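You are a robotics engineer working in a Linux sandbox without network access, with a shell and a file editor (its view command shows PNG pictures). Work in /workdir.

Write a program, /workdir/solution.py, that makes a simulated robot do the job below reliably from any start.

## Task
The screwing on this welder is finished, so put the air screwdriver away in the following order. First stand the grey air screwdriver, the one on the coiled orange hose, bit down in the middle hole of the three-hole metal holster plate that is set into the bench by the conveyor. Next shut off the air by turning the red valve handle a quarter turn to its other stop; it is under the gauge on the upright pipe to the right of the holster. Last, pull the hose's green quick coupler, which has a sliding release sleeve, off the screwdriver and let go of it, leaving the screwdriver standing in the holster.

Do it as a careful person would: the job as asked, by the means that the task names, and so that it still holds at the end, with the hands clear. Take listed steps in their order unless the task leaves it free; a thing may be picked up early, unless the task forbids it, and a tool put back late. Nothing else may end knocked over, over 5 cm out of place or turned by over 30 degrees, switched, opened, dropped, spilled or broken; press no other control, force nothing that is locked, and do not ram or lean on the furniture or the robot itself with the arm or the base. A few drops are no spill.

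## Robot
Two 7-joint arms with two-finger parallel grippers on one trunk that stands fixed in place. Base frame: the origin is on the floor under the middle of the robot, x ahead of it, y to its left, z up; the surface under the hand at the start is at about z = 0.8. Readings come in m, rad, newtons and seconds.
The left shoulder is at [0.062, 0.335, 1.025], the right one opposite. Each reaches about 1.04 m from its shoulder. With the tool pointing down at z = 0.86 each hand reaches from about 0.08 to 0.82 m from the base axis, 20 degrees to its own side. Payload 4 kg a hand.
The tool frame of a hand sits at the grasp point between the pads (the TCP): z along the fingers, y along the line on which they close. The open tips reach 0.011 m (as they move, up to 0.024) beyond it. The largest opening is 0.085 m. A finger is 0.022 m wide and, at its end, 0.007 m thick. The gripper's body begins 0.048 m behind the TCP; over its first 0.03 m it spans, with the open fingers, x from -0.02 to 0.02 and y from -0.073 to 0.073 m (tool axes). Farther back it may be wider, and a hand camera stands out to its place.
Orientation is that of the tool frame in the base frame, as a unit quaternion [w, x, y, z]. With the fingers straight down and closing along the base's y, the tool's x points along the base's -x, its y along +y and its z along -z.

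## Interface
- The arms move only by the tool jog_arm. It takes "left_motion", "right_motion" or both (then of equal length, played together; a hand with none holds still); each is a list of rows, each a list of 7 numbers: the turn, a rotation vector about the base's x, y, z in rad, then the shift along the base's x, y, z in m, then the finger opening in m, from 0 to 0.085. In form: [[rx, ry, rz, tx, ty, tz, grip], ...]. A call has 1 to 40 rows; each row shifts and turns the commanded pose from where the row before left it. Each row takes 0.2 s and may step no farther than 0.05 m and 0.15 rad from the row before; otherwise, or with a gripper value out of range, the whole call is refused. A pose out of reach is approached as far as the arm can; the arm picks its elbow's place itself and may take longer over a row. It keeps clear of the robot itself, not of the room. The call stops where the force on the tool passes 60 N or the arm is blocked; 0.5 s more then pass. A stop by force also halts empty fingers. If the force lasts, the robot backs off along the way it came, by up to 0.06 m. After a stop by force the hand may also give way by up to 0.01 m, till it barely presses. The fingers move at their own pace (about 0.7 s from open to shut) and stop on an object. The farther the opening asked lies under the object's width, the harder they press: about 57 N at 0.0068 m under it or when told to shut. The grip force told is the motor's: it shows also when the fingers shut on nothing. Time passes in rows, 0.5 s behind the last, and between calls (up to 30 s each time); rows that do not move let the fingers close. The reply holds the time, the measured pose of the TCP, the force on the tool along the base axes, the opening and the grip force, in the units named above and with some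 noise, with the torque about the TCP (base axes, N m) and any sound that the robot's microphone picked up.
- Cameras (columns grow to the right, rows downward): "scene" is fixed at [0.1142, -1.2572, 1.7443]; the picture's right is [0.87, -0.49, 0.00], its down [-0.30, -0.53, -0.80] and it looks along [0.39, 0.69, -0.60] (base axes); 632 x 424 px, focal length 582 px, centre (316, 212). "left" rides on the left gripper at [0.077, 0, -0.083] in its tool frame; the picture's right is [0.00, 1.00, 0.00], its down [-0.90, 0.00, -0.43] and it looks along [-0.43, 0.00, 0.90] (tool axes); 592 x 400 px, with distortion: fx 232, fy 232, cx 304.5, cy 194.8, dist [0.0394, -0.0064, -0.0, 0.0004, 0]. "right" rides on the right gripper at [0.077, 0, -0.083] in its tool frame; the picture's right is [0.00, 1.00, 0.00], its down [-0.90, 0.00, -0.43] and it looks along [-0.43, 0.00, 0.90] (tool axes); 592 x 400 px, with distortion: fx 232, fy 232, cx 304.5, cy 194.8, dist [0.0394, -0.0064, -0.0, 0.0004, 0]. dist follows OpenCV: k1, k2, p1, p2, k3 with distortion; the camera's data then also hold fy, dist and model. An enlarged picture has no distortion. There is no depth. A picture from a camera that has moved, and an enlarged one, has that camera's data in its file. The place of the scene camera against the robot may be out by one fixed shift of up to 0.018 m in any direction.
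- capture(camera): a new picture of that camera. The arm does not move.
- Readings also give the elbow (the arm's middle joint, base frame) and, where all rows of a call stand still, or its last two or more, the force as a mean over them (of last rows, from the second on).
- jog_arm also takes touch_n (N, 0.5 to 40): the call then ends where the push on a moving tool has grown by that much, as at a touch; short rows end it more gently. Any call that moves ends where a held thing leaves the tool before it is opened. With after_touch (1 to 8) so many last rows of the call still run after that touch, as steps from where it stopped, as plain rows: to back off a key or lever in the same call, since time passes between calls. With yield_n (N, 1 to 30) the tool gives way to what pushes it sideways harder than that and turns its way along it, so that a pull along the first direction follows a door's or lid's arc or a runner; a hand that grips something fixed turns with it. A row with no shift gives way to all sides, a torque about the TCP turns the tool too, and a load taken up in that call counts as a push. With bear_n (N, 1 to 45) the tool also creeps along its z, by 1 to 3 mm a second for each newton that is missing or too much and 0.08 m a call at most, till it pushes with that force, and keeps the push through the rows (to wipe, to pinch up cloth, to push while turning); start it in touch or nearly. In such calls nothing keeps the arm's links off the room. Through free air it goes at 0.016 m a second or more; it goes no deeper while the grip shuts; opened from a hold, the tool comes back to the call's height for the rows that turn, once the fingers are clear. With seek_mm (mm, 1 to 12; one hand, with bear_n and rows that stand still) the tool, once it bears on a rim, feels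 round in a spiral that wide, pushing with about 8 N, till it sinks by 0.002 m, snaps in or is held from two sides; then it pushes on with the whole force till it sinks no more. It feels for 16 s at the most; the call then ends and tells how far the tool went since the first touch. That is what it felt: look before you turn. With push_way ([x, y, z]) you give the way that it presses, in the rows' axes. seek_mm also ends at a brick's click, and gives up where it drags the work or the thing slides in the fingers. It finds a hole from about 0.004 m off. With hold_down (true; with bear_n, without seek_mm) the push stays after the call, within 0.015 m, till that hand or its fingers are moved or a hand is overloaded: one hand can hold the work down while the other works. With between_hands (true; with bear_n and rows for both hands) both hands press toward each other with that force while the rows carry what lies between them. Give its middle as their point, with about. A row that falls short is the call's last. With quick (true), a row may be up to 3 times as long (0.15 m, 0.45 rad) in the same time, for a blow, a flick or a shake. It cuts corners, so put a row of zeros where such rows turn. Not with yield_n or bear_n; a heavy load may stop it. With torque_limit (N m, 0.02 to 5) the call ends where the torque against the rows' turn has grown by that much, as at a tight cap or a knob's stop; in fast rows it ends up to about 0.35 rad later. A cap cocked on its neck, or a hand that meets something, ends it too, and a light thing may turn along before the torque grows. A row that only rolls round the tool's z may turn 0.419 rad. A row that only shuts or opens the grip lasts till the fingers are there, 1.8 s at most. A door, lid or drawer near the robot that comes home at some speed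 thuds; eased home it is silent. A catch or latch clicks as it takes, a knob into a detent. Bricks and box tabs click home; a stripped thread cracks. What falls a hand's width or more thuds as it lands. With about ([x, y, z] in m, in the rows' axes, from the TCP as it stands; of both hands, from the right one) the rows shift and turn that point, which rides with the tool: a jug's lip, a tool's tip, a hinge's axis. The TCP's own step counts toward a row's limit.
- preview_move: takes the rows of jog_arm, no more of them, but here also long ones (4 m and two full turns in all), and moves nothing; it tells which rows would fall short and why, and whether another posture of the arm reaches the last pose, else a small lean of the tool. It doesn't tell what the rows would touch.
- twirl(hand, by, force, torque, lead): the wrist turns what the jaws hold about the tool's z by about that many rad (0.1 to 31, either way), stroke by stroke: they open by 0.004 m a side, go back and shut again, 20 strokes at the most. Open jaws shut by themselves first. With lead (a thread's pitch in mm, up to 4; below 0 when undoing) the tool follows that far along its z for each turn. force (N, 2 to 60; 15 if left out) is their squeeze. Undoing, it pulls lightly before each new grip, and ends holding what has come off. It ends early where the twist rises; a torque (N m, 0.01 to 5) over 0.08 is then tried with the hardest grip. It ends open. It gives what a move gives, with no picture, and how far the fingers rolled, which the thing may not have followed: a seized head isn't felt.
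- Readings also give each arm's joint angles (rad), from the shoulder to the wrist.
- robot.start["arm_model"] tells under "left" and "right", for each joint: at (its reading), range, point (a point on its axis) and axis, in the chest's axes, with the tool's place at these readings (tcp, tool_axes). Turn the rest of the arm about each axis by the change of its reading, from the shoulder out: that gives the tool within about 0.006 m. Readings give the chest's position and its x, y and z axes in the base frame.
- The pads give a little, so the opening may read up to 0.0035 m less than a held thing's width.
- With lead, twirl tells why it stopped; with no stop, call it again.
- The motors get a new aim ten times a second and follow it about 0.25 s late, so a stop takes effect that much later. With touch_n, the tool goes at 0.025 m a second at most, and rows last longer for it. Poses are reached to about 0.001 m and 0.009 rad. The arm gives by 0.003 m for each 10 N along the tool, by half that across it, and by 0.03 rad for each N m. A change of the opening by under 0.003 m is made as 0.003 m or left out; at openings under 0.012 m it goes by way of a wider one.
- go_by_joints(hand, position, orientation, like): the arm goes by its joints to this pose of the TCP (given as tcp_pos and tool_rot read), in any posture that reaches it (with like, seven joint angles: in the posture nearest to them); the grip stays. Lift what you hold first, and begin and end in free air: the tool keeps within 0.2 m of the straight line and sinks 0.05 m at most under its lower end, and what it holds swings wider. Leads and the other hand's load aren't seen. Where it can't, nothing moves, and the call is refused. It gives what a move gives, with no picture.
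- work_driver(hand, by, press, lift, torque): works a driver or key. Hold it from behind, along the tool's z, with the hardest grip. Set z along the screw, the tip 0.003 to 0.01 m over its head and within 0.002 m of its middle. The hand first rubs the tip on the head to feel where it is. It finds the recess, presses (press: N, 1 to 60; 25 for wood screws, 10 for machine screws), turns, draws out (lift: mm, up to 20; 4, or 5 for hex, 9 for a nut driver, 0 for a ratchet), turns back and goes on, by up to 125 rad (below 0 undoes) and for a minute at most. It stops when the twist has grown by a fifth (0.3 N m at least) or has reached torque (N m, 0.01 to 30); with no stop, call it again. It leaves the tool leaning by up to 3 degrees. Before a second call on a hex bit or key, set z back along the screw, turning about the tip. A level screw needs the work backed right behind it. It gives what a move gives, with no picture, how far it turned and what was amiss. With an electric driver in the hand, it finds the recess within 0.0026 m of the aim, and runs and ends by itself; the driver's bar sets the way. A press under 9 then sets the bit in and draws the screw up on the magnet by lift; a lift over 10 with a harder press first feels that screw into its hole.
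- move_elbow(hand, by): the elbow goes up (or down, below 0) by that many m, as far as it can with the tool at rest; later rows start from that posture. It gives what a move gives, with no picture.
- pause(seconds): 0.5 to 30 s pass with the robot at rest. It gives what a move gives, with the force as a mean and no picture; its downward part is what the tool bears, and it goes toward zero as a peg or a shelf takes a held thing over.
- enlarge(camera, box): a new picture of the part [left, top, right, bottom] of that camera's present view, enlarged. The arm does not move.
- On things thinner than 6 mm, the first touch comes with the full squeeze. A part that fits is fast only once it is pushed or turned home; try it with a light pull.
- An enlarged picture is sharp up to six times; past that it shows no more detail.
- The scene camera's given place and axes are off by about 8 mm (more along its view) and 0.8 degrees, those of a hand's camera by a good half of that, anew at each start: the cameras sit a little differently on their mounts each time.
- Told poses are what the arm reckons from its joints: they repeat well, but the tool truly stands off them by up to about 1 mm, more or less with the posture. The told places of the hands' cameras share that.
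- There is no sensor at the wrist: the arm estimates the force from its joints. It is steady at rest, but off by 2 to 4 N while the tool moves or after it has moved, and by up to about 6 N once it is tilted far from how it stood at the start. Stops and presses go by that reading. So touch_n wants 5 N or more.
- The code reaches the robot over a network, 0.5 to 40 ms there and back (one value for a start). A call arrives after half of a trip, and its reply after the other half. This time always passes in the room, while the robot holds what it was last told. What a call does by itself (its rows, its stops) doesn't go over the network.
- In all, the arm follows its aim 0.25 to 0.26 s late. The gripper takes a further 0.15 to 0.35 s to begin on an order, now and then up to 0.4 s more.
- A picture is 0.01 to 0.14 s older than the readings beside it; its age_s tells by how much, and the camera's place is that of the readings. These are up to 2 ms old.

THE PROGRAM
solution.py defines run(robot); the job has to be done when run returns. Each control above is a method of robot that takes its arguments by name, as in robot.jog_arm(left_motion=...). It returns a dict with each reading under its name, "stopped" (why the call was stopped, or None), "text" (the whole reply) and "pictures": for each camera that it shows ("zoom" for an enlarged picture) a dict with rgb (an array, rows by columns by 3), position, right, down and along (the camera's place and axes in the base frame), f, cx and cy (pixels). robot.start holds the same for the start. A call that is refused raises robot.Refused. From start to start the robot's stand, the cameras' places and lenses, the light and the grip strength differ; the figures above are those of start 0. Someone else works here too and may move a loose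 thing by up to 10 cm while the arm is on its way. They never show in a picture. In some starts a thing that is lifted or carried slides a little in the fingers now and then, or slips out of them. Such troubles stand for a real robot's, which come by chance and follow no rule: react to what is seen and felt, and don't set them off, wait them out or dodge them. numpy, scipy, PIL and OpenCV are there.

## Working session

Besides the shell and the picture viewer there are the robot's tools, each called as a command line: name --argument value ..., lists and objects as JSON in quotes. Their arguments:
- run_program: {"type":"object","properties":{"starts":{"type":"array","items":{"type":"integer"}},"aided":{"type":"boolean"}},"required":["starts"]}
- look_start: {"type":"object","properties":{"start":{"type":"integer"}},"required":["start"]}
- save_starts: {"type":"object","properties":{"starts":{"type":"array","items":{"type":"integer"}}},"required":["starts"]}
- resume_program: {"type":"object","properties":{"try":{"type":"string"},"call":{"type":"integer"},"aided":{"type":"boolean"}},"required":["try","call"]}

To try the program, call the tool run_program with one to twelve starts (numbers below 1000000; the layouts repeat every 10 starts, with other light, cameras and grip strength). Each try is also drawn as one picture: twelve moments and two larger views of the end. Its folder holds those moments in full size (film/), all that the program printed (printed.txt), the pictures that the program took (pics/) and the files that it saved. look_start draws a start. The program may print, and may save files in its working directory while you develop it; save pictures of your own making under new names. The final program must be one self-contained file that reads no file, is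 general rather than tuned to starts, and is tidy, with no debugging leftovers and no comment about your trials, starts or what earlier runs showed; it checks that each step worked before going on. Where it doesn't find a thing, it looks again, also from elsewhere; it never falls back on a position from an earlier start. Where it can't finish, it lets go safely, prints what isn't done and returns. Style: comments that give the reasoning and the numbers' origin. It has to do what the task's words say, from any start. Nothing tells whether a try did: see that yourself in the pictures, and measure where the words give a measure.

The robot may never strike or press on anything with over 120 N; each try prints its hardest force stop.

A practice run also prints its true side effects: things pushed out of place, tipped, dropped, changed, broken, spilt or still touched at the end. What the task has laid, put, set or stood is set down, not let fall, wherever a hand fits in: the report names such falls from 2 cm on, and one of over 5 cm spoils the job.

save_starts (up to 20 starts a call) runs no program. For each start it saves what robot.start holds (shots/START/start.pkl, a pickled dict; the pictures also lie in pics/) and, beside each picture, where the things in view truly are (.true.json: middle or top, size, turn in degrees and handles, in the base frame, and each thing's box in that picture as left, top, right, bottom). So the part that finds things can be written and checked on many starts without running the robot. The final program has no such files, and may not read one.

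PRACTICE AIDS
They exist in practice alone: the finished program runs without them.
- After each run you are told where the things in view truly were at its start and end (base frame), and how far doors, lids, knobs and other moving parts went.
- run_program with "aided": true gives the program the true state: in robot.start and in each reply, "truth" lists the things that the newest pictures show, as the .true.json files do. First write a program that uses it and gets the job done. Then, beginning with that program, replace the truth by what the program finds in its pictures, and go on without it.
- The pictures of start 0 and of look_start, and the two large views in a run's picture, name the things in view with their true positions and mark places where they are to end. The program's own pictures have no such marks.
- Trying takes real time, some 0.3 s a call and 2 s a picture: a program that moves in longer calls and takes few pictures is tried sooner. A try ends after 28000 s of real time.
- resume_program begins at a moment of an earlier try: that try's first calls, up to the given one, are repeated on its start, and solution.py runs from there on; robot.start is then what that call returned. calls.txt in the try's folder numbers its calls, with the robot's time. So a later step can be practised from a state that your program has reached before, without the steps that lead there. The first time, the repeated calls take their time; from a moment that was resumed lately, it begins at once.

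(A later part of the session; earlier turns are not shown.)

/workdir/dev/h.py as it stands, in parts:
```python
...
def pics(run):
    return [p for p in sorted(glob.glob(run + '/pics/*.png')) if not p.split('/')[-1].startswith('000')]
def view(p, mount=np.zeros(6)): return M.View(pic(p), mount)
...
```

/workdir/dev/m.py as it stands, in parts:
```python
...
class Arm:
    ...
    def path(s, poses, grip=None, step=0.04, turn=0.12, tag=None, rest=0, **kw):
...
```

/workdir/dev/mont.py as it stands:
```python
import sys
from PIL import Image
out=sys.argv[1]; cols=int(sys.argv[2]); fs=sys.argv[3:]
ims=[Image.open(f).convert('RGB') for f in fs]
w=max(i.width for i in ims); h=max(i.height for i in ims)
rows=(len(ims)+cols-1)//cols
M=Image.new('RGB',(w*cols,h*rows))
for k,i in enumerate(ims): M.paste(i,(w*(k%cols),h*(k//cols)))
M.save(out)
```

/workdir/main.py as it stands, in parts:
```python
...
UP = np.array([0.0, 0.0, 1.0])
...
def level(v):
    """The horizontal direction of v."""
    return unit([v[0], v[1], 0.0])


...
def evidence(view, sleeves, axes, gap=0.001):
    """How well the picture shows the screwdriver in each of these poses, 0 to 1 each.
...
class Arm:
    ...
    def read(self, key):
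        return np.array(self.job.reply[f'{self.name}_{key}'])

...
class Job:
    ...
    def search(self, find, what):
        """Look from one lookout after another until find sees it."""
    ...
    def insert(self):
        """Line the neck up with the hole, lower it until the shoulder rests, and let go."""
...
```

```bash
cd /workdir; sed -n 440,900p main.py
```

```text
        above = np.r_[(self.pos[:2] + pos[:2]) / 2, max(pos[2], self.pos[2])]
        self.through((above, self.rot), (pos, self.rot))
        self.by_joints(pos, rot, self.posture)


# ========================================================================= the job

class Job:
    def __init__(self, robot):
        self.robot, self.reply = robot, robot.start
        # Resting postures keep every joint far from its limits.
        self.right = Arm(self, 'right', (np.array(LOOKOUTS[0][0]), aim(*LOOKOUTS[0][1:])),
                         [0, 0, 0, 1.6, 0, 1.0, 0])
        self.left = Arm(self, 'left', (np.array([0.50, 0.30, 1.18]), aim(-35, 35)),
                        [0, 0.1, 0.1, 2.1, 1.5, -0.8, -1.0])
        self.mount = np.zeros(6)
        self.hole = None        # the middle hole
        self.valve = None       # see find_valve
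        self.bed = None         # where the screwdriver first lay (sleeve, axis): a free place
        self.slant = None       # of the hand on the screwdriver; see from_above

    # ---- Looking

    def picture(self):
        return View(self.robot.capture(camera='right')['pictures']['right'], self.mount)

    def close_up(self, point, radius, whole=None):
        """An enlarged picture of what lies within radius of the point."""
        whole = whole or self.picture()
        size = np.array(whole.rgb.shape[1::-1])
        half = size / size[0] * np.clip(radius / whole.scale(point), size[0] / 12, size[0] / 2 - 1)
        middle = np.clip(whole.pixels(point), half, size - half)
        box = [int(v) for v in (*(middle - half), *(middle + half))]
        return View(self.robot.enlarge(camera='right', box=box)['pictures']['zoom'], self.mount)

    def face(self, point, az, dip, distance, below=7):
        """Put the camera that far from the point, which then lies `below` degrees under
        the tool's axis: 7 is in the clear half of the picture, over the fingers."""
        rot = aim(az, dip)
        self.right.through((point - distance * aim(az, dip + below)[:, 2] - rot @ CAMERA, rot), grip=OPEN)

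    def search(self, find, what):
        """Look from one lookout after another until find sees it."""
        for pos, az, dip in LOOKOUTS:
            self.right.through((np.array(pos), aim(az, dip)), grip=OPEN)
            view = self.picture()
            found = find(view)
            if found is not None:
                return found, view
        raise Unfinished(f'{what} is not to be seen')

    def survey(self):
        """Find the holster and the valve, and calibrate the camera on the holster."""
        self.left.go_to_rest()
        self.right.go_to_rest()
        holes, view = self.search(find_holes, 'the holster')
        views, sightings = [], []
        # Angles as far apart as the bench allows. The last of the first three is nearly
        # the pose of the holstering, so the result is best there; the others are spares.
        for angle in [None, (0, 85, 0.32), (-40, 60, 0.38), (-70, 20, 0.33, 45),
                      (-60, 40, 0.42), (-20, 70, 0.36)]:
            if angle:
                self.face(holes[1], *angle)
                view = self.picture()
            views.append(view)
            close = self.close_up(holes[1], 0.145, view)
            found = find_holes(close)
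            if found is not None:
                sightings.append((close, found))
            if len(sightings) == 4:
                break
        if len(sightings) < 3:
            raise Unfinished('the holster could not be measured')
        self.mount, holes = calibrate(sightings)
        self.hole = holes[1]
        for view in views:
            view.correct(self.mount)
        self.valve = find_valve(views)
        if self.valve is None:
            self.valve, _ = self.search(lambda view: views.append(view) or find_valve(views), 'the valve')

    # ---- Step 1: the screwdriver goes into the holster

    def holster_driver(self):
        for _ in range(6):      # it may be moved before the grip, or slip out after it
            if self.pick_up() and self.carry() and self.insert() and self.standing() is not None:
                return
            self.let_go()
        raise Unfinished('the screwdriver would not go into the holster')

    def pick_up(self):
        arm = self.right
        (sleeve, axis), view = self.search(spot_driver, 'the screwdriver')
        middle = sleeve + GRIP_AT * axis
        views = [self.close_up(middle, 0.2, view)]
        self.face(middle, azimuth(middle - RIGHT_SHOULDER) - 25, 65, 0.37)
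        views.append(self.close_up(middle, 0.2))
        found = refit_driver(views, sleeve, axis, 0.008, 4)
        if found is None:
            return False
        self.bed = self.bed or found
        sleeve, axis = found
        middle = sleeve + GRIP_AT * axis
        # If its hose end points away from the robot, only an unslanted hand may reach it.
        slants = [s for s in (AT_HOLSTER[1], 0) if reaches(middle, from_above(middle, axis, s)[0])]
        if not slants:
            raise Unfinished('the screwdriver lies out of reach')
        self.slant = slants[0]

        # The fingers open only 0.009 a side, and come in from the side of the hose and
        # of the robot: the welder's foot is right beside the screwdriver. It is looked
        # at twice more on the way in, since someone may have moved it meanwhile.
        rot, inward = from_above(middle, axis, self.slant)
        arm.through(pinching(middle + 0.03 * (inward - axis), rot, 0.10), grip=0.054)
        found = refit_driver([self.close_up(sleeve + 0.05 * axis, 0.16)], sleeve, axis, 0.004, 2)
        if found is None:
            return False
        sleeve, axis = found
        middle = sleeve + GRIP_AT * axis
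        rot, inward = from_above(middle, axis, self.slant)
        arm.through(pinching(middle, rot, 0.06))
        arm.through(pinching(middle, rot), step=0.01, touch_n=10)
        if (np.linalg.norm(arm.pos - pinching(middle, rot)[0]) > 0.008
                or refit_driver([self.picture()], sleeve, axis, 0.004, 2) is None):
            return False
        arm.set_grip(0)
        if not arm.holds(BODY_WIDTH):
            return False
        # If it leans, its bit may be in a hole and is first drawn out lengthwise.
        drawn = middle + 0.12 * min(axis[2], 0) * axis
        return arm.through(pinching(drawn, rot), pinching(drawn + 0.05 * UP + 0.012 * inward, rot), step=0.01)

    def way_to_hole(self):
        """The poses in which it is carried: level, 30 degrees steep, upright over the hole.

        It goes low and along the conveyor's rail, so the bit passes behind the parts
        tray, not over it. It is tipped up only once its weight is over the bench:
        upright, it could fall between the rollers.
        """
        for tip, rot in (([0.06, 0.29, 0.06], aim(-85, 110)), ([0.035, 0.17, 0.06], aim(-90, 80)),
                         ([0, 0, 0.05], aim(*AT_HOLSTER))):
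            yield pinching(self.hole + tip - (TIP - GRIP_AT) * held_axis(rot), rot)

    def carry(self):
        """An unslanted hand would meet the bench at the holster, so that grip only serves
        to put the screwdriver back where it can be taken properly."""
        return self.slant > 0 and self.right.through(*self.way_to_hole(), step=0.025, turn=0.08)

    def in_hand(self):
        """The held screwdriver's pose (sleeve, axis) by sight, or None. The hose pivots it
        between the pads and it may slide, so its pose at the grip no longer holds."""
        pos, rot = self.right.measured()
        whole = self.picture()
        axis = held_axis(rot)
        middle = pos + PINCH * rot[:, 2]
        views = [whole, self.close_up(middle + 0.06 * axis, 0.08, whole)]
        fits = [fit_driver(views, middle - (GRIP_AT - slid) * axis, axis, 0.005, 5)
                for slid in (0, 0.012, 0.024)]
        found = max(fits, key=lambda f: sum(likeness(v, f[0][None], f[1][None], 0.001)[0] for v in views))
        return found if shows_driver(whole, *found) else None

    def insert(self):
        """Line the neck up with the hole, lower it until the shoulder rests, and let go."""
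        arm = self.right
        for _ in range(4):
            for _ in range(3):
                found = self.in_hand() if arm.holds(BODY_WIDTH) else None
                if found is None:
                    return False
                sleeve, axis = found
                pos, rot = arm.measured()
                # Only the pivoting between the pads is undone, and never so far that the
                # hand would dip under 12 degrees and meet the bench.
                lean = np.degrees(np.arcsin(np.cross(axis, -UP) @ rot[:, 1]))
                lean = min(lean, np.degrees(np.arcsin(-rot[2, 2])) - 12)
                righting = turned(rot[:, 1], lean)
                neck = sleeve + NECK_END * axis
                target = self.hole + (TIP - NECK_END + 0.02) * UP
                arm.through((target + righting @ (pos - neck), righting @ rot), step=0.015, turn=0.04)
                if np.linalg.norm((target - neck)[:2]) < 0.002 and abs(lean) < 2:
                    break
            above = arm.pos
            seated = above - (TIP - SHOULDER + 0.02) * UP
            arm.through((seated - 0.01 * UP, arm.rot), step=0.01, touch_n=8)
            # A neck caught on the rim stands 0.036 too high, a nose 0.066.
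            if arm.holds(BODY_WIDTH) and 0.018 < arm.pos[2] - seated[2] < 0.08:
                arm.jog([np.zeros(6)] * 3, bear_n=10, seek_mm=6, push_way=[0, 0, -1])
                arm.settle()
            if arm.pos[2] - seated[2] < 0.018 or not arm.holds(BODY_WIDTH):
                arm.set_grip(0.06)
                arm.shift(0.03 * UP - 0.10 * level(arm.rot[:, 2]))
                return True
            arm.shift((above - arm.pos)[2] * UP, step=0.02)
        return False

    def standing(self):
        """The sleeve's place if the coupled screwdriver is seen seated, or None."""
        middle = self.hole + 0.09 * UP
        for again in (False, True):
            if again:
                self.face(middle, -60, 35, 0.33)
            view = self.close_up(middle, 0.14)
            sleeve, axis = fit_driver([view], self.hole + SHOULDER * UP, -UP, 0.004, 3,
                                      [(SHOULDER, self.hole, way) for way in np.eye(3)])
            if shows_driver(view, sleeve, axis) and np.linalg.norm(sleeve + SHOULDER * axis - self.hole) < 0.012:
                return sleeve
        return None

    # ---- Step 2: the valve is shut

    def shut_valve(self):
        arm = self.right
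        sightings, brass = self.valve
        red, _ = triangulate(sightings)
        # From over the lever, 0.15 away from the pipe; the elbow stays out to the right.
        lookout = red + [-0.08, 0.09, 0.21], aim(-45, 35)
        arm.go_to_rest()
        arm.by_joints(*lookout, [-0.4, 0.3, 0, 1.7, 0.5, 0.8, -0.5])
        view, blob = self.red_patch(red)
        red, _ = triangulate(sightings + [(view, blob.mean(0))])
        patch = view.on_level(blob, red[2])
        outward = level(np.linalg.eigh(np.cov(patch.T))[1][:, -1])
        outward *= np.sign(outward @ (red - brass))
        pivot = red - RED_MIDDLE * outward

        def on_arc(radius, angle):      # 0: level, across the pipe; 90: up along the pipe
            return pivot + radius * (np.cos(np.radians(angle)) * outward + np.sin(np.radians(angle)) * UP)

        def on_lever(angle, back=0.0):
            # The pads pinch its flat faces and slip round on them. The hand begins steep,
            # to clear the screwdriver, and ends flat, to fit under the gauge.
            return pinching(on_arc(LEVER_GRIP, angle), aim(azimuth(-outward), 50 - angle / 3), back)

        angle = 0
        for _ in range(3):
            arm.through(on_lever(angle, 0.11), grip=0.035)
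            arm.through(on_lever(angle), step=0.02, touch_n=10)
            arm.set_grip(0)
            if arm.holds(LEVER_WIDTH) and arm.through(*map(on_lever, np.linspace(angle, 90, 19))):
                # The arm lags under the friction, so it goes on until it feels the stop.
                arm.shift(-0.025 * outward, step=0.003, touch_n=12)
            arm.through(arm.measured())     # unloaded, the hand doesn't jump as it opens
            arm.set_grip(0.035)
            arm.through((arm.pos - 0.11 * arm.rot[:, 2], arm.rot), lookout)

            view, blob = self.red_patch(on_arc(RED_MIDDLE, 60))
            angles = np.arange(0, 101)
            arc = view.pixels(np.array([on_arc(RED_MIDDLE, a) for a in angles]))
            angle = angles[np.linalg.norm(arc - blob.mean(0), axis=1).argmin()]
            if angle > 82:      # the sight is good to about 5 degrees
                return
        raise Unfinished(f'the valve turned only {angle} degrees')

    def red_patch(self, near):
        """A close view, and the lever's pixels in it: the red patch nearest to that place."""
        for offset in (np.zeros(3), np.array([-0.03, 0.03, 0.02])):
            self.right.shift(offset, grip=OPEN)
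            view = self.close_up(near, 0.13)
            blobs = [b for b in view.blobs('red') if 0.012 < np.sqrt(len(b)) * view.scale(near) < 0.05]
            if blobs:
                return view, min(blobs, key=lambda b: np.linalg.norm(b.mean(0) - view.pixels(near)))
        raise Unfinished('the valve lever is not to be seen')

    # ---- Step 3: the coupler comes off

    def uncouple(self):
        # The screwdriver's wire hook stands beside the sleeve, wherever the hose has
        # twisted it to. A finger that lands on it shows in the width: try from elsewhere.
        for az in (-15, 22, -50, -15):
            self.right.go_to_rest()
            if self.grip_sleeve(az):
                freed = self.hold_body() and self.pull()
                self.release_body()
                if freed:
                    self.lay_down()
                    return self.check_end()
            self.right.set_grip(0.062)
            self.right.shift(-0.10 * self.right.rot[:, 2])
        raise Unfinished('the coupler would not come off')

    def grip_sleeve(self, az):
        """Grip it steeply: a level hand's wrist is too weak for the pull."""
        arm = self.right
        self.face(self.hole + 0.09 * UP, az, 50, 0.33)
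        sleeve = self.standing()
        if sleeve is None:
            raise Unfinished('the screwdriver no longer stands in the holster')
        arm.through(pinching(sleeve, aim(az, 55), 0.09), grip=0.062)
        arm.through(pinching(sleeve, aim(az, 55)), step=0.02, touch_n=10)
        arm.set_grip(0)
        if arm.holds(SLEEVE_WIDTH):
            # Swing round to make room for the left hand; the screwdriver turns along.
            upright = self.hole + SHOULDER * UP
            arm.through(*(pinching(upright, aim(a, 55)) for a in np.linspace(az, 22, 6)), turn=0.06)
        return arm.holds(SLEEVE_WIDTH)

    def hold_body(self):
        """The left hand holds the body between the bench and the switch, and presses down."""
        arm = self.left
        body = self.hole + (SHOULDER - GRIP_AT) * UP
        # As far round from the right hand as the left arm reaches, and as flat as the
        # bench allows. In this posture the pull hardly loads its weak wrist joints.
        rot = aim(-73, 15)
        arm.by_joints(body + [-0.09, 0.30, 0.20], aim(-70, 20), [0.5, 0.9, 0, 1.5, 1.3, -0.45, -1.1])
        arm.through(pinching(body, rot, 0.09), grip=0.056)
        arm.through(pinching(body, rot), step=0.02, touch_n=10)
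        if np.linalg.norm(arm.pos - pinching(body, rot)[0]) > 0.012:
            return False
        arm.set_grip(0)
        return arm.holds(BODY_WIDTH) and arm.shift(-0.015 * UP, step=0.005)

    def pull(self):
        """Lift the sleeve: it slides back, unlocks, and takes the coupler with it."""
        arm = self.right
        height = arm.read('tcp_pos')[2]
        for _ in range(10):     # the two arms give about 1.5 mm for each N, up to 40 N
            arm.shift(0.008 * UP, step=0.004)
            popped = 'pop' in self.reply['text']
            if popped or not (arm.holds(SLEEVE_WIDTH) and self.left.holds(BODY_WIDTH)):
                break
            # Without the sound, the sign is a hand that has risen and feels no more pull.
            popped = arm.read('tcp_pos')[2] > height + 0.035 and arm.read('contact_force')[2] > -5
            if popped:
                break
        if popped:
            arm.through((np.r_[arm.pos[:2] + [0.02, 0], height + 0.06], arm.rot))
        else:
            arm.through((np.r_[arm.pos[:2], height], arm.rot), step=0.01)
        return popped

    def release_body(self):
        arm = self.left
        arm.through(arm.measured(), step=0.005)
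        arm.set_grip(0.056)
        arm.shift(-0.11 * arm.rot[:, 2])
        arm.through((arm.pos + [-0.08, 0.25, 0.2], aim(-55, 25)))
        arm.go_to_rest()

    def lay_down(self):
        """Lay the coupler where the screwdriver lay, pointing the same way.

        The hose is slack and untwisted there. Let go in the air, the coupler would fall
        and swing, or the hose would wedge it across the open fingers.
        """
        arm = self.right
        sleeve, axis = self.bed
        place = sleeve + 0.054 * axis       # far enough in for its boot to lie on the pallet
        rot, inward = from_above(place, axis)
        arm.through((place + [-0.03, -0.12, 0.18], aim(-20, 70)),
                    pinching(place + 0.02 * inward - 0.03 * axis, rot, 0.10), pinching(place, rot, 0.06))
        if arm.holds(SLEEVE_WIDTH):
            arm.through(pinching(place - 0.01 * UP, rot), step=0.02, touch_n=8)
        arm.set_grip(0.058)
        arm.shift(0.04 * inward - 0.10 * rot[:, 2])

    def hose_on_hand(self):
        """The 0.01 hose looks over 15 pixels wide only within 0.15 of the camera."""
        return cv2.erode(self.picture().mask['orange'], np.ones((15, 15))).any()

    def check_end(self):
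        arm = self.right
        middle = self.hole + 0.06 * UP
        for roll in (60, -60, None):
            self.face(middle, -60, 40, 0.36)
            if not self.hose_on_hand():
                break
            if roll is None:
                raise Unfinished('the hose still hangs on the hand')
            # Over the place where it is to lie, let it slide off the wide open fingers.
            over = self.bed[0] + [-0.03, -0.08, 0.14]
            arm.through((over, aim(-30, 90)), (over, aim(roll - 30, 90)))
        for again in (False, True):
            if again:
                self.face(middle, -20, 50, 0.36)
            e = evidence(self.close_up(middle, 0.14), (self.hole + SHOULDER * UP)[None], -UP[None], 0.003)
            # The body's outline scores about 0.65, the rail and rollers behind it 0.4.
            if e['body'][0] > 0.52 and e['sleeve'][0] < 0.3:
                return
        raise Unfinished('the screwdriver is not seen standing bare in the holster')

    # ---- Giving up

    def let_go(self):
        """Set down what the right hand carries, open it, and take it away."""
        arm = self.right
        if arm.holds(BODY_WIDTH):
            if arm.rot[2, 2] > -0.7:    # held upright: out of the hole and back the same way
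                way = list(self.way_to_hole())[::-1]
                arm.through((np.r_[arm.pos[:2], way[0][0][2]], arm.rot), *way, step=0.025, turn=0.08)
            sleeve, axis = self.bed
            middle = sleeve + (GRIP_AT - 0.04) * axis       # further from the welder than it lay
            rot, inward = from_above(middle, axis, self.slant)
            arm.through(pinching(middle + 0.04 * inward - 0.04 * axis + 0.06 * UP, rot),
                        pinching(middle, rot, 0.04), step=0.025, turn=0.08)
            arm.through(pinching(middle - 0.005 * UP, rot), step=0.01, touch_n=8)
        arm.set_grip(0.056)
        if arm.pos[2] < BENCH + 0.25:
            arm.shift(-0.10 * arm.rot[:, 2])
        arm.go_to_rest()


def run(robot):
    job = Job(robot)
    steps = [('finding the holster and the valve', job.survey),
             ('standing the screwdriver in the holster', job.holster_driver),
             ('shutting off the air', job.shut_valve),
             ('pulling off the coupler', job.uncouple)]
    for done, (name, step) in enumerate(steps):
        try:
            step()
        except (Unfinished, robot.Refused) as trouble:
            print(f'Stopped: {trouble}. Not done: {"; ".join(name for name, _ in steps[done:])}.')
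            if job.left.grip == 0:
                job.release_body()
            job.let_go()
            return
        print(f'Done: {name}.')
    job.right.go_to_rest()
```

```bash
cd /workdir; ls runs/021_start106; cat dev/hook.py; sed -E "s/holster_driver\///; s/'//g; s/ +/ /g; s/array//g; s/\|j.*\|e [^[]*//" runs/021_start106/printed.txt | cut -c1-170
```

```text
calls.txt
film
film.png
pics
printed.txt
solution.py


# ---- development logging
import inspect as _ins
np.set_printoptions(precision=4, suppress=True, linewidth=200)
def _who():
    return '/'.join(f.function for f in _ins.stack()[2:8][::-1] if f.function not in ('run', '_run', 'jog', 'through', 'shift', '<lambda>', 'step', '<module>', 'call', '<listcomp>', '<genexpr>') and 'solution' in f.filename)
class _Proxy:
    def __init__(s, r): s.r = r; s.start = r.start; s.Refused = r.Refused; s.n = 0
    def __getattr__(s, k):
        def call(**kw):
            s.n += 1
            try: L = getattr(s.r, k)(**kw)
            except s.r.Refused as e: print(s.n, 'REFUSED', k, _who(), e); raise
            if k in ('capture', 'enlarge'):
                T = {t['name']: t for t in L.get('truth') or []}
                if k == 'capture' and 'air screwdriver' in T: print('      T', T['air screwdriver']['centre'], T['air screwdriver']['yaw'], T['air screwdriver']['tilt'], T.get('coupler sleeve', {}).get('centre'))
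                return L
            h = kw.get('hand') or ('left' if 'left_motion' in kw else 'right')
            f = lambda key, n: ' '.join('%.*f' % (n, v) for v in np.atleast_1d(L[h + '_' + key]))
            ex = [l[:110] for l in L['text'].split('\n') if not l.startswith(('time', 'left_', 'right_', 'chest')) and 'allow a turn' not in l]
            print(s.n, _who(), h[0], f('tcp_pos', 4), '|F', f('contact_force', 0), '|w', f('grip_width', 4), '|j', f('joint angles', 1), '|e', f('elbow', 2), ex or '')
            return L
        return call
def _wrap(name, show):
    fn = globals()[name]
    def g(*a, **k):
        out = fn(*a, **k); print('    >', name, show(out, *a)); return out
    globals()[name] = g
_wrap('calibrate', lambda o, s: ((o[0][:3] * 1000).round(1), np.degrees(o[0][3:]).round(2), o[1][1], len(s)))
_wrap('spot_driver', lambda o, v: o)
_wrap('find_valve', lambda o, v: o and (triangulate(o[0]), o[1]))
_wrap('fit_driver', lambda o, vs, *a: (o[0], np.degrees(o[1]).round(1), [{k[0]: round(float(x[0]), 2) for k, x in evidence(v, o[0][None], o[1][None]).items()} for v in vs]))
_run = run
def run(robot):
    _run(_Proxy(robot)); print(' ' * 3000)
1 survey/go_to_rest l 0.5003 0.3000 1.1800 |F -0 -0 -0 |w 0.0852 
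2 survey/go_to_rest/by_joints l 0.4996 0.2995 1.1799 |F 0 0 0 |w 0.0852 
3 survey/go_to_rest r 0.4201 -0.3498 1.2204 |F 0 -0 2 |w 0.0852 
4 survey/go_to_rest/by_joints r 0.4204 -0.3502 1.2200 |F -0 1 0 |w 0.0852 
5 survey/search r 0.4194 -0.3496 1.2201 |F -0 1 1 |w 0.0852 
8 survey/face r 0.5677 -0.4951 1.0302 |F 2 2 0 |w 0.0852 
11 survey/face r 0.4930 -0.3831 1.0395 |F 2 1 0 |w 0.0852 
14 survey/face r 0.5957 -0.4121 0.9984 |F 4 4 -0 |w 0.0852 
 > calibrate (([ 3.2, -1. , -4.7]), ([-0.33, -0.41, 0.47]), ([ 0.6224, -0.4959, 0.8013]), 4)
 > find_valve ((([ 0.5799, -0.6936, 0.9367]), np.float64(0.00044327957006326925)), ([ 0.6227, -0.7504, 0.9406]))
Done: finding the holster and the valve.
17 pick_up/search r 0.4193 -0.3499 1.2198 |F 0 1 1 |w 0.0852 
 > spot_driver (([ 0.7814, -0.2641, 0.818 ]), ([-0.4067, 0.9135, -0. ]))
20 pick_up/face r 0.6059 -0.1607 1.0641 |F 2 1 1 |w 0.0852 
 > fit_driver (([ 0.7792, -0.2638, 0.8193]), ([-22.8, 52.6, 0. ]), [{o: 0.48, b: 0.4, s: 0.94, h: 1.0}, {o: 0.51, b: 0.4, s: 0.97, h: 1.0}])
23 pick_up r 0.7349 -0.2750 0.9243 |F 0 -1 1 |w 0.0543 
 > fit_driver (([ 0.7787, -0.2655, 0.8196]), ([-22.5, 52.7, -0.6]), [{o: 0.47, b: 0.46, s: 0.99, h: 0.0}])
26 pick_up r 0.7494 -0.2214 0.8881 |F 0 -0 2 |w 0.0543 
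27 pick_up r 0.7481 -0.2002 0.8311 |F 0 -1 2 |w 0.0543 
 > fit_driver (([ 0.7781, -0.2634, 0.8185]), ([-22.8, 52.6, 0.5]), [{o: 0.45, b: 0.51, s: 0.94, h: 0.0}])
29 pick_up/set_grip r 0.7484 -0.2001 0.8318 |F 0 -1 4 |w 0.0360 
30 pick_up r 0.7380 -0.2064 0.8804 |F 0 -2 -5 |w 0.0360 
31 carry r 0.6169 -0.4825 1.0286 |F 3 4 -7 |w 0.0357 
 > fit_driver (([ 0.6212, -0.4977, 1.0979]), ([ -0.7, 1. , -57.3]), [{o: 0.47, b: 0.43, s: 0.95, h: 0.0}, {o: 0.4, b: 0.48, s: 0.0, h: 0.0}])
 > fit_driver (([ 0.6211, -0.4977, 1.0979]), ([ -0.7, 1. , -57.3]), [{o: 0.47, b: 0.43, s: 0.95, h: 0.0}, {o: 0.4, b: 0.48, s: 0.0, h: 0.0}])
 > fit_driver (([ 0.6208, -0.4966, 1.0986]), ([ -0.7, 0.9, -57.3]), [{o: 0.48, b: 0.44, s: 0.95, h: 0.0}, {o: 0.38, b: 0.47, s: 0.0, h: 0.0}])
34 insert r 0.6176 -0.4796 0.9985 |F 3 2 -6 |w 0.0357 
 > fit_driver (([ 0.6219, -0.4932, 1.0679]), ([ -0.5, -0.3, -57.3]), [{o: 0.45, b: 0.4, s: 0.94, h: 0.0}, {o: 0.36, b: 0.45, s: 0.0, h: 0.0}])
 > fit_driver (([ 0.6218, -0.4932, 1.0679]), ([ -0.5, -0.3, -57.3]), [{o: 0.45, b: 0.4, s: 0.94, h: 0.0}, {o: 0.36, b: 0.45, s: 0.0, h: 0.0}])
 > fit_driver (([ 0.6022, -0.4563, 1.0279]), ([ 13.5, -18. , -52.7]), [{o: 0.52, b: 0.7, s: 0.15, h: 0.0}, {o: 0.57, b: 0.72, s: 0.12, h: 0.0}])
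37 let_go r 0.6966 -0.3809 0.8734 |F -0 -1 -4 |w 0.0357 
38 let_go r 0.7655 -0.2510 0.8677 |F 0 -1 -6 |w 0.0357 
39 let_go r 0.7647 -0.2377 0.8319 |F 0 -0 -2 |w 0.0357 [stopped in row 5 (right hand): the force on the tool changed by as much as was asked; the commanded pose now l]
40 let_go/set_grip r 0.7647 -0.2380 0.8319 |F 1 -1 1 |w 0.0561 
41 let_go r 0.7649 -0.2751 0.9244 |F -1 -1 2 |w 0.0561 
42 let_go/go_to_rest r 0.6071 -0.3093 1.1940 |F -1 -0 1 |w 0.0561 [right hand out of reach, approached as far as the arm can: row 9 (row 9: joint 6 at its end (1 is at th
43 let_go/go_to_rest/by_joints r 0.4199 -0.3499 1.2200 |F 1 2 2 |w 0.0561 
44 pick_up/search r 0.4199 -0.3501 1.2201 |F 1 1 2 |w 0.0852 
 > spot_driver (([ 0.7968, -0.3017, 0.818 ]), ([-0.4067, 0.9135, -0. ]))
47 pick_up/face r 0.6242 -0.1915 1.0618 |F 1 2 1 |w 0.0852 
 > fit_driver (([ 0.7948, -0.301 , 0.818 ]), ([-22.9, 52.5, -0.2]), [{o: 0.49, b: 0.45, s: 0.97, h: 1.0}, {o: 0.54, b: 0.48, s: 0.93, h: 1.0}])
50 pick_up r 0.7513 -0.3131 0.9224 |F 0 -1 0 |w 0.0540 
 > fit_driver (([ 0.7945, -0.3015, 0.8184]), ([-22.9, 52.5, 0.1]), [{o: 0.47, b: 0.45, s: 1.0, h: 0.0}])
53 pick_up r 0.7652 -0.2600 0.8858 |F -0 -0 2 |w 0.0540 
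54 pick_up r 0.7645 -0.2388 0.8296 |F -1 -0 2 |w 0.0540 
 > fit_driver (([ 0.793 , -0.3017, 0.8186]), ([-22.7, 52.6, 0.7]), [{o: 0.45, b: 0.47, s: 0.96, h: 0.0}])
56 pick_up/set_grip r 0.7648 -0.2386 0.8305 |F -0 -1 1 |w 0.0360 
57 pick_up r 0.7535 -0.2440 0.8795 |F -1 -2 -5 |w 0.0360 
58 carry r 0.6183 -0.4848 1.0277 |F 2 4 -6 |w 0.0360 
 > fit_driver (([ 0.6219, -0.4985, 1.0959]), ([ -0.5, 1.4, -57.3]), [{o: 0.48, b: 0.46, s: 0.96, h: 0.0}, {o: 0.41, b: 0.5, s: 0.0, h: 0.0}])
 > fit_driver (([ 0.6219, -0.4985, 1.0958]), ([ -0.5, 1.4, -57.3]), [{o: 0.48, b: 0.46, s: 0.96, h: 0.0}, {o: 0.41, b: 0.5, s: 0.0, h: 0.0}])
 > fit_driver (([ 0.6222, -0.4995, 1.0948]), ([ -0.6, 1.8, -57.3]), [{o: 0.46, b: 0.46, s: 0.97, h: 0.0}, {o: 0.4, b: 0.52, s: 0.0, h: 0.0}])
61 insert r 0.6187 -0.4834 0.9989 |F 3 2 -7 |w 0.0360 
 > fit_driver (([ 0.622 , -0.495 , 1.0677]), ([ 0. , -0.6, -57.3]), [{o: 0.47, b: 0.47, s: 0.95, h: 0.0}, {o: 0.4, b: 0.52, s: 0.0, h: 0.0}])
 > fit_driver (([ 0.622 , -0.4951, 1.0677]), ([ 0. , -0.6, -57.3]), [{o: 0.47, b: 0.47, s: 0.95, h: 0.0}, {o: 0.4, b: 0.52, s: 0.0, h: 0.0}])
 > fit_driver (([ 0.6222, -0.4959, 1.067 ]), ([ -0.3, 0.2, -57.3]), [{o: 0.47, b: 0.46, s: 0.95, h: 0.0}, {o: 0.38, b: 0.48, s: 0.0, h: 0.0}])
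64 insert r 0.6181 -0.4825 0.9989 |F 3 2 -7 |w 0.0360 
65 insert r 0.6190 -0.4829 0.8562 |F 4 2 -3 |w 0.0360 [stopped in row 16 (right hand): the force on the tool changed by as much as was asked; the commanded pose now ]
66 insert/set_grip r 0.6189 -0.4829 0.8561 |F 4 2 1 |w 0.0603 
67 insert r 0.5827 -0.3889 0.8867 |F 4 3 -1 |w 0.0603 
 > fit_driver (([ 0.6238, -0.4942, 0.9267]), ([ 0.4, -0.4, -57.3]), [{o: 0.46, b: 0.53, s: 0.98, h: 0.0}])
Done: standing the screwdriver in the holster.
70 shut_valve/go_to_rest r 0.4201 -0.3502 1.2206 |F 4 3 1 |w 0.0603 
71 shut_valve/go_to_rest/by_joints r 0.4200 -0.3511 1.2201 |F 0 2 0 |w 0.0603 
72 shut_valve/by_joints r 0.5000 -0.6042 1.1470 |F 2 3 0 |w 0.0603 
73 shut_valve/red_patch r 0.5000 -0.6042 1.1471 |F 3 3 1 |w 0.0852 
76 shut_valve r 0.5782 -0.5901 1.0331 |F 4 3 2 |w 0.0357 
77 shut_valve r 0.5783 -0.6606 0.9496 |F 3 3 2 |w 0.0357 
78 shut_valve/set_grip r 0.5806 -0.6608 0.9496 |F 6 2 1 |w 0.0081 
79 shut_valve r 0.5805 -0.7268 1.0192 |F -1 18 -5 |w 0.0081 
80 shut_valve r 0.5805 -0.7268 1.0192 |F 4 5 2 |w 0.0081 [stopped in row 4 (right hand): the force on the tool changed by as much as was asked; the commanded pose now l]
81 shut_valve r 0.5805 -0.7268 1.0191 |F 4 5 4 |w 0.0081 
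82 shut_valve/set_grip r 0.5809 -0.7273 1.0187 |F 4 3 0 |w 0.0357 
83 shut_valve r 0.4999 -0.6040 1.1461 |F 2 4 -0 |w 0.0357 
84 shut_valve/red_patch r 0.5001 -0.6040 1.1461 |F 2 4 -0 |w 0.0849 
Done: shutting off the air.
87 uncouple/go_to_rest r 0.4192 -0.3503 1.2195 |F 2 4 0 |w 0.0849 
88 uncouple/go_to_rest/by_joints r 0.4197 -0.3505 1.2198 |F 1 1 0 |w 0.0849 
89 uncouple/grip_sleeve/face r 0.4433 -0.4480 1.0548 |F 1 3 0 |w 0.0849 
 > fit_driver (([ 0.6241, -0.4953, 0.9271]), ([ -1.3, 0.4, -57.3]), [{o: 0.45, b: 0.55, s: 0.73, h: 1.0}])
92 uncouple/grip_sleeve r 0.5682 -0.4804 1.0097 |F 1 2 -1 |w 0.0621 
93 uncouple/grip_sleeve r 0.6177 -0.4940 0.9371 |F 1 3 0 |w 0.0621 
94 uncouple/grip_sleeve/set_grip r 0.6176 -0.4938 0.9372 |F 1 3 0 |w 0.0255 
95 uncouple/grip_sleeve r 0.6163 -0.4993 0.9374 |F -1 -1 1 |w 0.0255 
96 uncouple/hold_body/by_joints l 0.5330 -0.1958 1.0537 |F 0 -0 -0 |w 0.0852 
97 uncouple/hold_body l 0.5936 -0.4006 0.8786 |F -0 1 0 |w 0.0564 
98 uncouple/hold_body l 0.6191 -0.4846 0.8559 |F 0 1 0 |w 0.0564 
99 uncouple/hold_body/set_grip l 0.6195 -0.4841 0.8547 |F -0 2 -0 |w 0.0360 
100 uncouple/hold_body l 0.6195 -0.4850 0.8546 |F -1 6 9 |w 0.0360 
101 uncouple/pull r 0.6155 -0.4996 0.9402 |F 2 -4 -10 |w 0.0255 
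102 uncouple/pull r 0.6153 -0.4998 0.9423 |F 3 -4 -18 |w 0.0255 
103 uncouple/pull r 0.6156 -0.5005 0.9479 |F 5 -5 -23 |w 0.0255 
104 uncouple/pull r 0.6152 -0.5007 0.9536 |F 6 -6 -26 |w 0.0255 
105 uncouple/pull r 0.6166 -0.4978 0.9787 |F -0 1 -1 |w 0.0255 [heard: pop]
106 uncouple/pull r 0.6367 -0.4986 0.9982 |F 0 -0 -1 |w 0.0255 
107 uncouple/release_body l 0.6197 -0.4853 0.8520 |F 2 -2 2 |w 0.0360 
108 uncouple/release_body/set_grip l 0.6198 -0.4853 0.8509 |F -1 0 -1 |w 0.0561 
109 uncouple/release_body l 0.5891 -0.3831 0.8782 |F -1 -1 -0 |w 0.0561 
110 uncouple/release_body l 0.5087 -0.1319 1.0777 |F 0 2 -1 |w 0.0561 
111 uncouple/release_body/go_to_rest l 0.5002 0.2999 1.1786 |F -1 1 -0 |w 0.0561 
112 uncouple/release_body/go_to_rest/by_joints l 0.5001 0.3004 1.1802 |F 1 1 -1 |w 0.0561 
113 uncouple/lay_down r 0.7593 -0.2409 0.8866 |F -1 -1 2 |w 0.0255 
114 uncouple/lay_down r 0.7593 -0.2219 0.8311 |F -0 -0 2 |w 0.0255 [stopped in row 4 (right hand): the force on the tool changed by as much as was asked; the commanded po
115 uncouple/lay_down/set_grip r 0.7580 -0.2227 0.8302 |F 0 -0 2 |w 0.0585 
116 uncouple/lay_down r 0.7235 -0.2738 0.9236 |F -0 -1 1 |w 0.0585 
117 uncouple/check_end/face r 0.5060 -0.2953 1.0115 |F 3 3 0 |w 0.0852 
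121 uncouple/check_end/face r 0.4319 -0.4265 1.0486 |F 1 2 1 |w 0.0852 
Done: pulling off the coupler.
124 go_to_rest r 0.4192 -0.3496 1.2195 |F 2 3 2 |w 0.0852 
125 go_to_rest/by_joints r 0.4198 -0.3501 1.2203 |F -0 1 0 |w 0.0852 
 
```

View /workdir/runs/021_start106/film.png

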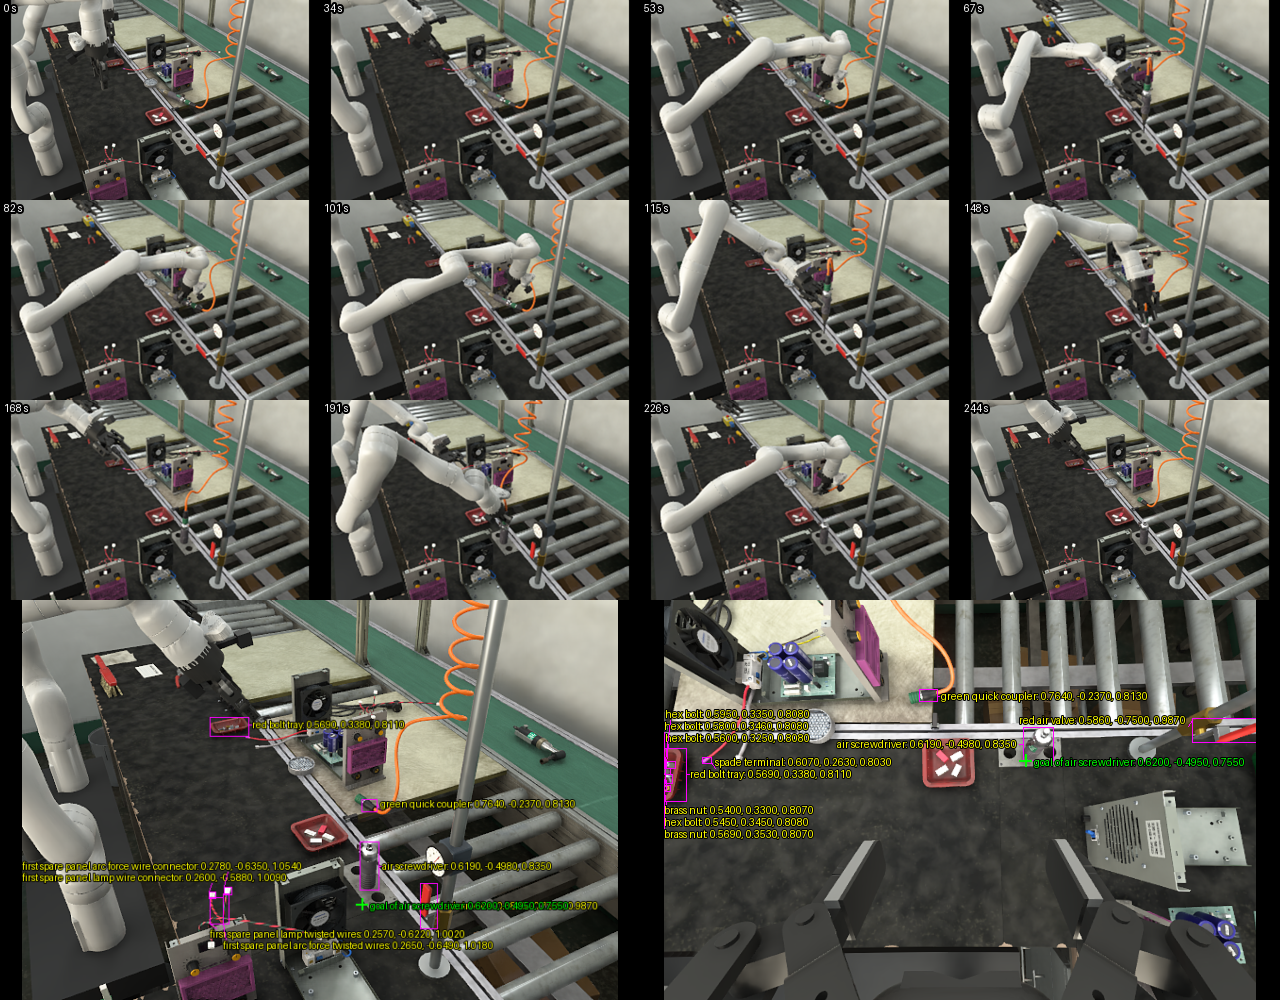

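```bash
cd /workdir; cat dev/h.py; for d in runs/021*; do echo "$d $(grep -c 'check_end/face' $d/printed.txt) ins=$(grep -c ' holster_driver/insert r' $d/printed.txt) pick=$(grep -c 'pick_up/search' $d/printed.txt) gs=$(grep -c 'grip_sleeve/face' $d/printed.txt) valve=$(grep -c 'shut_valve/set_grip' $d/printed.txt) $(grep -c REFUSED $d/printed.txt) reach=$(grep -c 'out of reach' $d/printed.txt) $(grep -o 'heard: [a-z ,]*' $d/printed.txt | tr '\n' ';')"; done; ls runs/021_start106/pics | tail -12
```

```text
import sys, json, glob, re, importlib.util, numpy as np
from PIL import Image
np.set_printoptions(precision=4, suppress=True, linewidth=200)
sp = importlib.util.spec_from_file_location('M', '/workdir/main.py'); M = importlib.util.module_from_spec(sp); sp.loader.exec_module(M)
def pic(path):
    d = json.load(open(path[:-4] + '.json')); d['rgb'] = np.array(Image.open(path).convert('RGB')); return d
def pics(run):
    return [p for p in sorted(glob.glob(run + '/pics/*.png')) if not p.split('/')[-1].startswith('000')]
def view(p, mount=np.zeros(6)): return M.View(pic(p), mount)
def truths(run):
    out = []
    for l in open(run + '/printed.txt'):
        m = re.match(r'\s+T (\[.*?\]) (\S+) (\S+) (.*)', l)
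        if m: out.append((np.array(eval(m[1])), eval(m[4]) and np.array(eval(m[4]))))
    return out
RUNS = sorted(glob.glob('/workdir/runs/013_*') + glob.glob('/workdir/runs/014_*'))
runs/021_start101 1 ins=3 pick=1 gs=1 valve=2 0 reach=0 heard: pop;
runs/021_start102 1 ins=4 pick=1 gs=1 valve=2 0 reach=0 heard: pop;
runs/021_start103 1 ins=4 pick=1 gs=1 valve=2 0 reach=0 heard: pop;
runs/021_start104 1 ins=4 pick=1 gs=1 valve=2 0 reach=0 heard: pop;
runs/021_start105 1 ins=6 pick=1 gs=1 valve=2 0 reach=0 heard: pop;
runs/021_start106 2 ins=5 pick=2 gs=1 valve=2 0 reach=1 heard: pop;
runs/021_start107 1 ins=5 pick=1 gs=1 valve=2 0 reach=0 heard: pop;
runs/021_start108 1 ins=5 pick=1 gs=1 valve=2 0 reach=0 heard: pop;
runs/021_start109 1 ins=5 pick=1 gs=1 valve=2 0 reach=0 heard: pop;
runs/021_start110 1 ins=3 pick=1 gs=1 valve=2 0 reach=0 heard: pop;
runs/021_start111 1 ins=4 pick=1 gs=1 valve=2 0 reach=0 heard: pop;
runs/021_start112 1 ins=5 pick=1 gs=1 valve=2 0 reach=0 heard: pop;
110_zoom.json
110_zoom.png
142_right.json
142_right.png
143_right.json
143_right.png
144_zoom.json
144_zoom.png
146_right.json
146_right.png
147_zoom.json
147_zoom.png
```

```bash
cd /workdir; cat > dev/t_end.py <<'E'
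import sys; sys.path.insert(0,'dev')
from h import *
pat = sys.argv[1]
for run in sorted(glob.glob(f'runs/{pat}')):
    txt = open(run+'/printed.txt').read()
    m = re.search(r'calibrate \(array\((\[.*?\])\), array\((\[.*?\])\), array\((\[.*?\])\)', txt)
    mount = np.r_[np.array(eval(m[1]))/1000, np.radians(eval(m[2]))]; hole = np.array(eval(m[3]))
    z = [p for p in pics(run) if 'zoom' in p]
    n = txt.count('check_end/face')
    for p in z[-n:]:
        v = view(p, mount)
        e = M.evidence(v, (hole + M.SHOULDER*M.UP)[None], -M.UP[None], 0.003)
        print(run, p[-12:], hole, {k: round(float(x[0]),2) for k,x in e.items()})
E
python3 dev/t_end.py '021*'; python3 dev/mont.py /tmp/m.png 2 runs/021_start106/pics/{143_right,144_zoom,146_right,147_zoom}.png
```

```text
runs/021_start101 109_zoom.png [ 0.6233 -0.3939  0.8002] {'outline': 0.47, 'body': 0.67, 'sleeve': 0.0, 'hose': 0.0}
runs/021_start102 112_zoom.png [ 0.6261 -0.4435  0.8006] {'outline': 0.44, 'body': 0.63, 'sleeve': 0.0, 'hose': 0.0}
runs/021_start103 114_zoom.png [ 0.6233 -0.4939  0.8   ] {'outline': 0.48, 'body': 0.69, 'sleeve': 0.0, 'hose': 0.0}
runs/021_start104 114_zoom.png [ 0.627  -0.3881  0.8053] {'outline': 0.46, 'body': 0.71, 'sleeve': 0.0, 'hose': 0.0}
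runs/021_start105 119_zoom.png [ 0.6247 -0.4433  0.8004] {'outline': 0.46, 'body': 0.68, 'sleeve': 0.0, 'hose': 0.0}
runs/021_start106 144_zoom.png [ 0.6224 -0.4959  0.8013] {'outline': 0.38, 'body': 0.52, 'sleeve': 0.0, 'hose': 0.0}
runs/021_start106 147_zoom.png [ 0.6224 -0.4959  0.8013] {'outline': 0.42, 'body': 0.56, 'sleeve': 0.0, 'hose': 0.0}
runs/021_start107 118_zoom.png [ 0.625  -0.3905  0.8023] {'outline': 0.48, 'body': 0.68, 'sleeve': 0.0, 'hose': 0.0}
runs/021_start108 114_zoom.png [ 0.6258 -0.4472  0.7974] {'outline': 0.44, 'body': 0.68, 'sleeve': 0.0, 'hose': 0.0}
runs/021_start109 114_zoom.png [ 0.6222 -0.391   0.8004] {'outline': 0.45, 'body': 0.67, 'sleeve': 0.0, 'hose': 0.0}
runs/021_start110 109_zoom.png [ 0.6255 -0.4946  0.8011] {'outline': 0.48, 'body': 0.66, 'sleeve': 0.0, 'hose': 0.0}
runs/021_start111 114_zoom.png [ 0.6217 -0.394   0.7998] {'outline': 0.46, 'body': 0.68, 'sleeve': 0.0, 'hose': 0.0}
runs/021_start112 115_zoom.png [ 0.6222 -0.4461  0.7985] {'outline': 0.49, 'body': 0.71, 'sleeve': 0.0, 'hose': 0.0}
```

View /tmp/m.png

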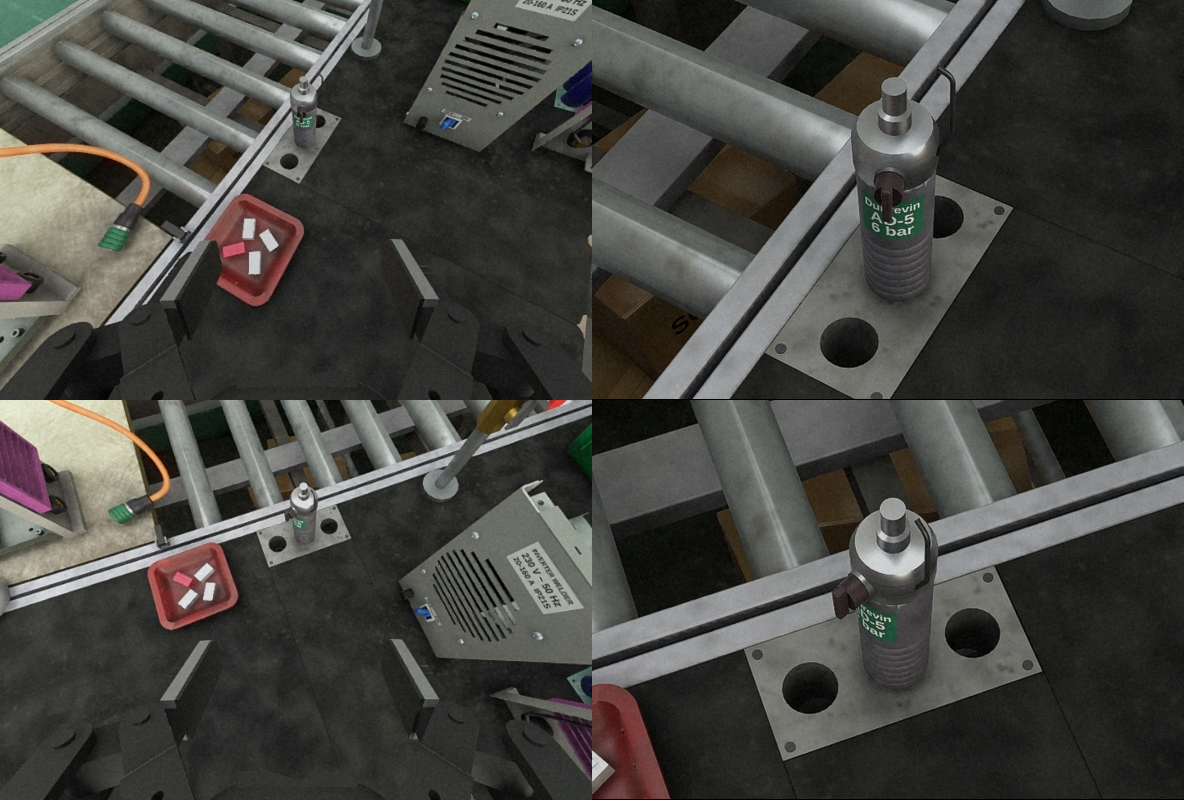

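```bash
cd /workdir; cat > dev/t_end.py <<'E'
import sys; sys.path.insert(0,'dev')
from h import *
def scores(v, hole):
    out = []
    s = hole + M.SHOULDER*M.UP
    side = M.level(np.cross(M.UP, s - v.pos))
    offs = np.arange(-0.03, 0.0301, 0.001)
    for gap in (0.003, 0.0015):
        e = M.evidence(v, s + offs[:, None]*side, np.tile(-M.UP, (len(offs), 1)), gap)['body']
        near = np.abs(offs) < 0.0035; far = (np.abs(offs) > 0.008) & (np.abs(offs) < 0.026)
        out += [e[30], e[near].max(), e[far].mean(), e[near].max() - e[far].mean()]
    return np.array(out)
P, N = [], []
for run in sorted(glob.glob('runs/021*') + glob.glob('runs/020*')+ glob.glob('runs/019*')):
    txt = open(run+'/printed.txt').read()
    m = re.search(r'calibrate \(array\((\[.*?\])\), array\((\[.*?\])\), array\((\[.*?\])\)', txt)
    if not m: continue
    mount = np.r_[np.array(eval(m[1]))/1000, np.radians(eval(m[2]))]; hole = np.array(eval(m[3]))
    z = [p for p in pics(run) if 'zoom' in p]
    n = txt.count('check_end/face')
    for p in z[len(z)-n:]:
        P.append(scores(view(p, mount), hole)); print('P', run, P[-1].round(2))
    for p in (z[0], z[2], z[3]):
        N.append(scores(view(p, mount), hole))
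P, N = np.array(P), np.array(N)
print('P min', P.min(0).round(2)); print('N max', N.max(0).round(2)); print('N mean', N.mean(0).round(2))
E
python3 dev/t_end.py
```

```text
P runs/020_start19 [0.63 0.66 0.39 0.26 0.59 0.61 0.3  0.31]
P runs/021_start101 [0.67 0.68 0.4  0.27 0.64 0.64 0.31 0.33]
P runs/021_start102 [0.63 0.68 0.4  0.28 0.46 0.64 0.31 0.32]
P runs/021_start103 [0.69 0.7  0.38 0.32 0.67 0.67 0.29 0.38]
P runs/021_start104 [0.71 0.71 0.4  0.3  0.67 0.67 0.3  0.37]
P runs/021_start105 [0.68 0.69 0.39 0.29 0.6  0.67 0.29 0.37]
P runs/021_start106 [0.52 0.61 0.39 0.22 0.36 0.58 0.31 0.27]
P runs/021_start106 [0.56 0.6  0.37 0.23 0.35 0.55 0.28 0.27]
P runs/021_start107 [0.68 0.72 0.41 0.31 0.58 0.67 0.31 0.36]
P runs/021_start108 [0.68 0.68 0.42 0.27 0.64 0.64 0.33 0.3 ]
P runs/021_start109 [0.67 0.7  0.41 0.29 0.64 0.64 0.32 0.31]
P runs/021_start110 [0.66 0.68 0.39 0.29 0.64 0.65 0.3  0.35]
P runs/021_start111 [0.68 0.69 0.38 0.31 0.65 0.66 0.28 0.38]
P runs/021_start112 [0.71 0.71 0.41 0.3  0.71 0.71 0.32 0.39]
P min [0.52 0.6  0.37 0.22 0.35 0.55 0.28 0.27]
N max [0.44 0.45 0.4  0.13 0.3  0.36 0.29 0.12]
N mean [0.36 0.38 0.32 0.06 0.22 0.29 0.23 0.06]
```

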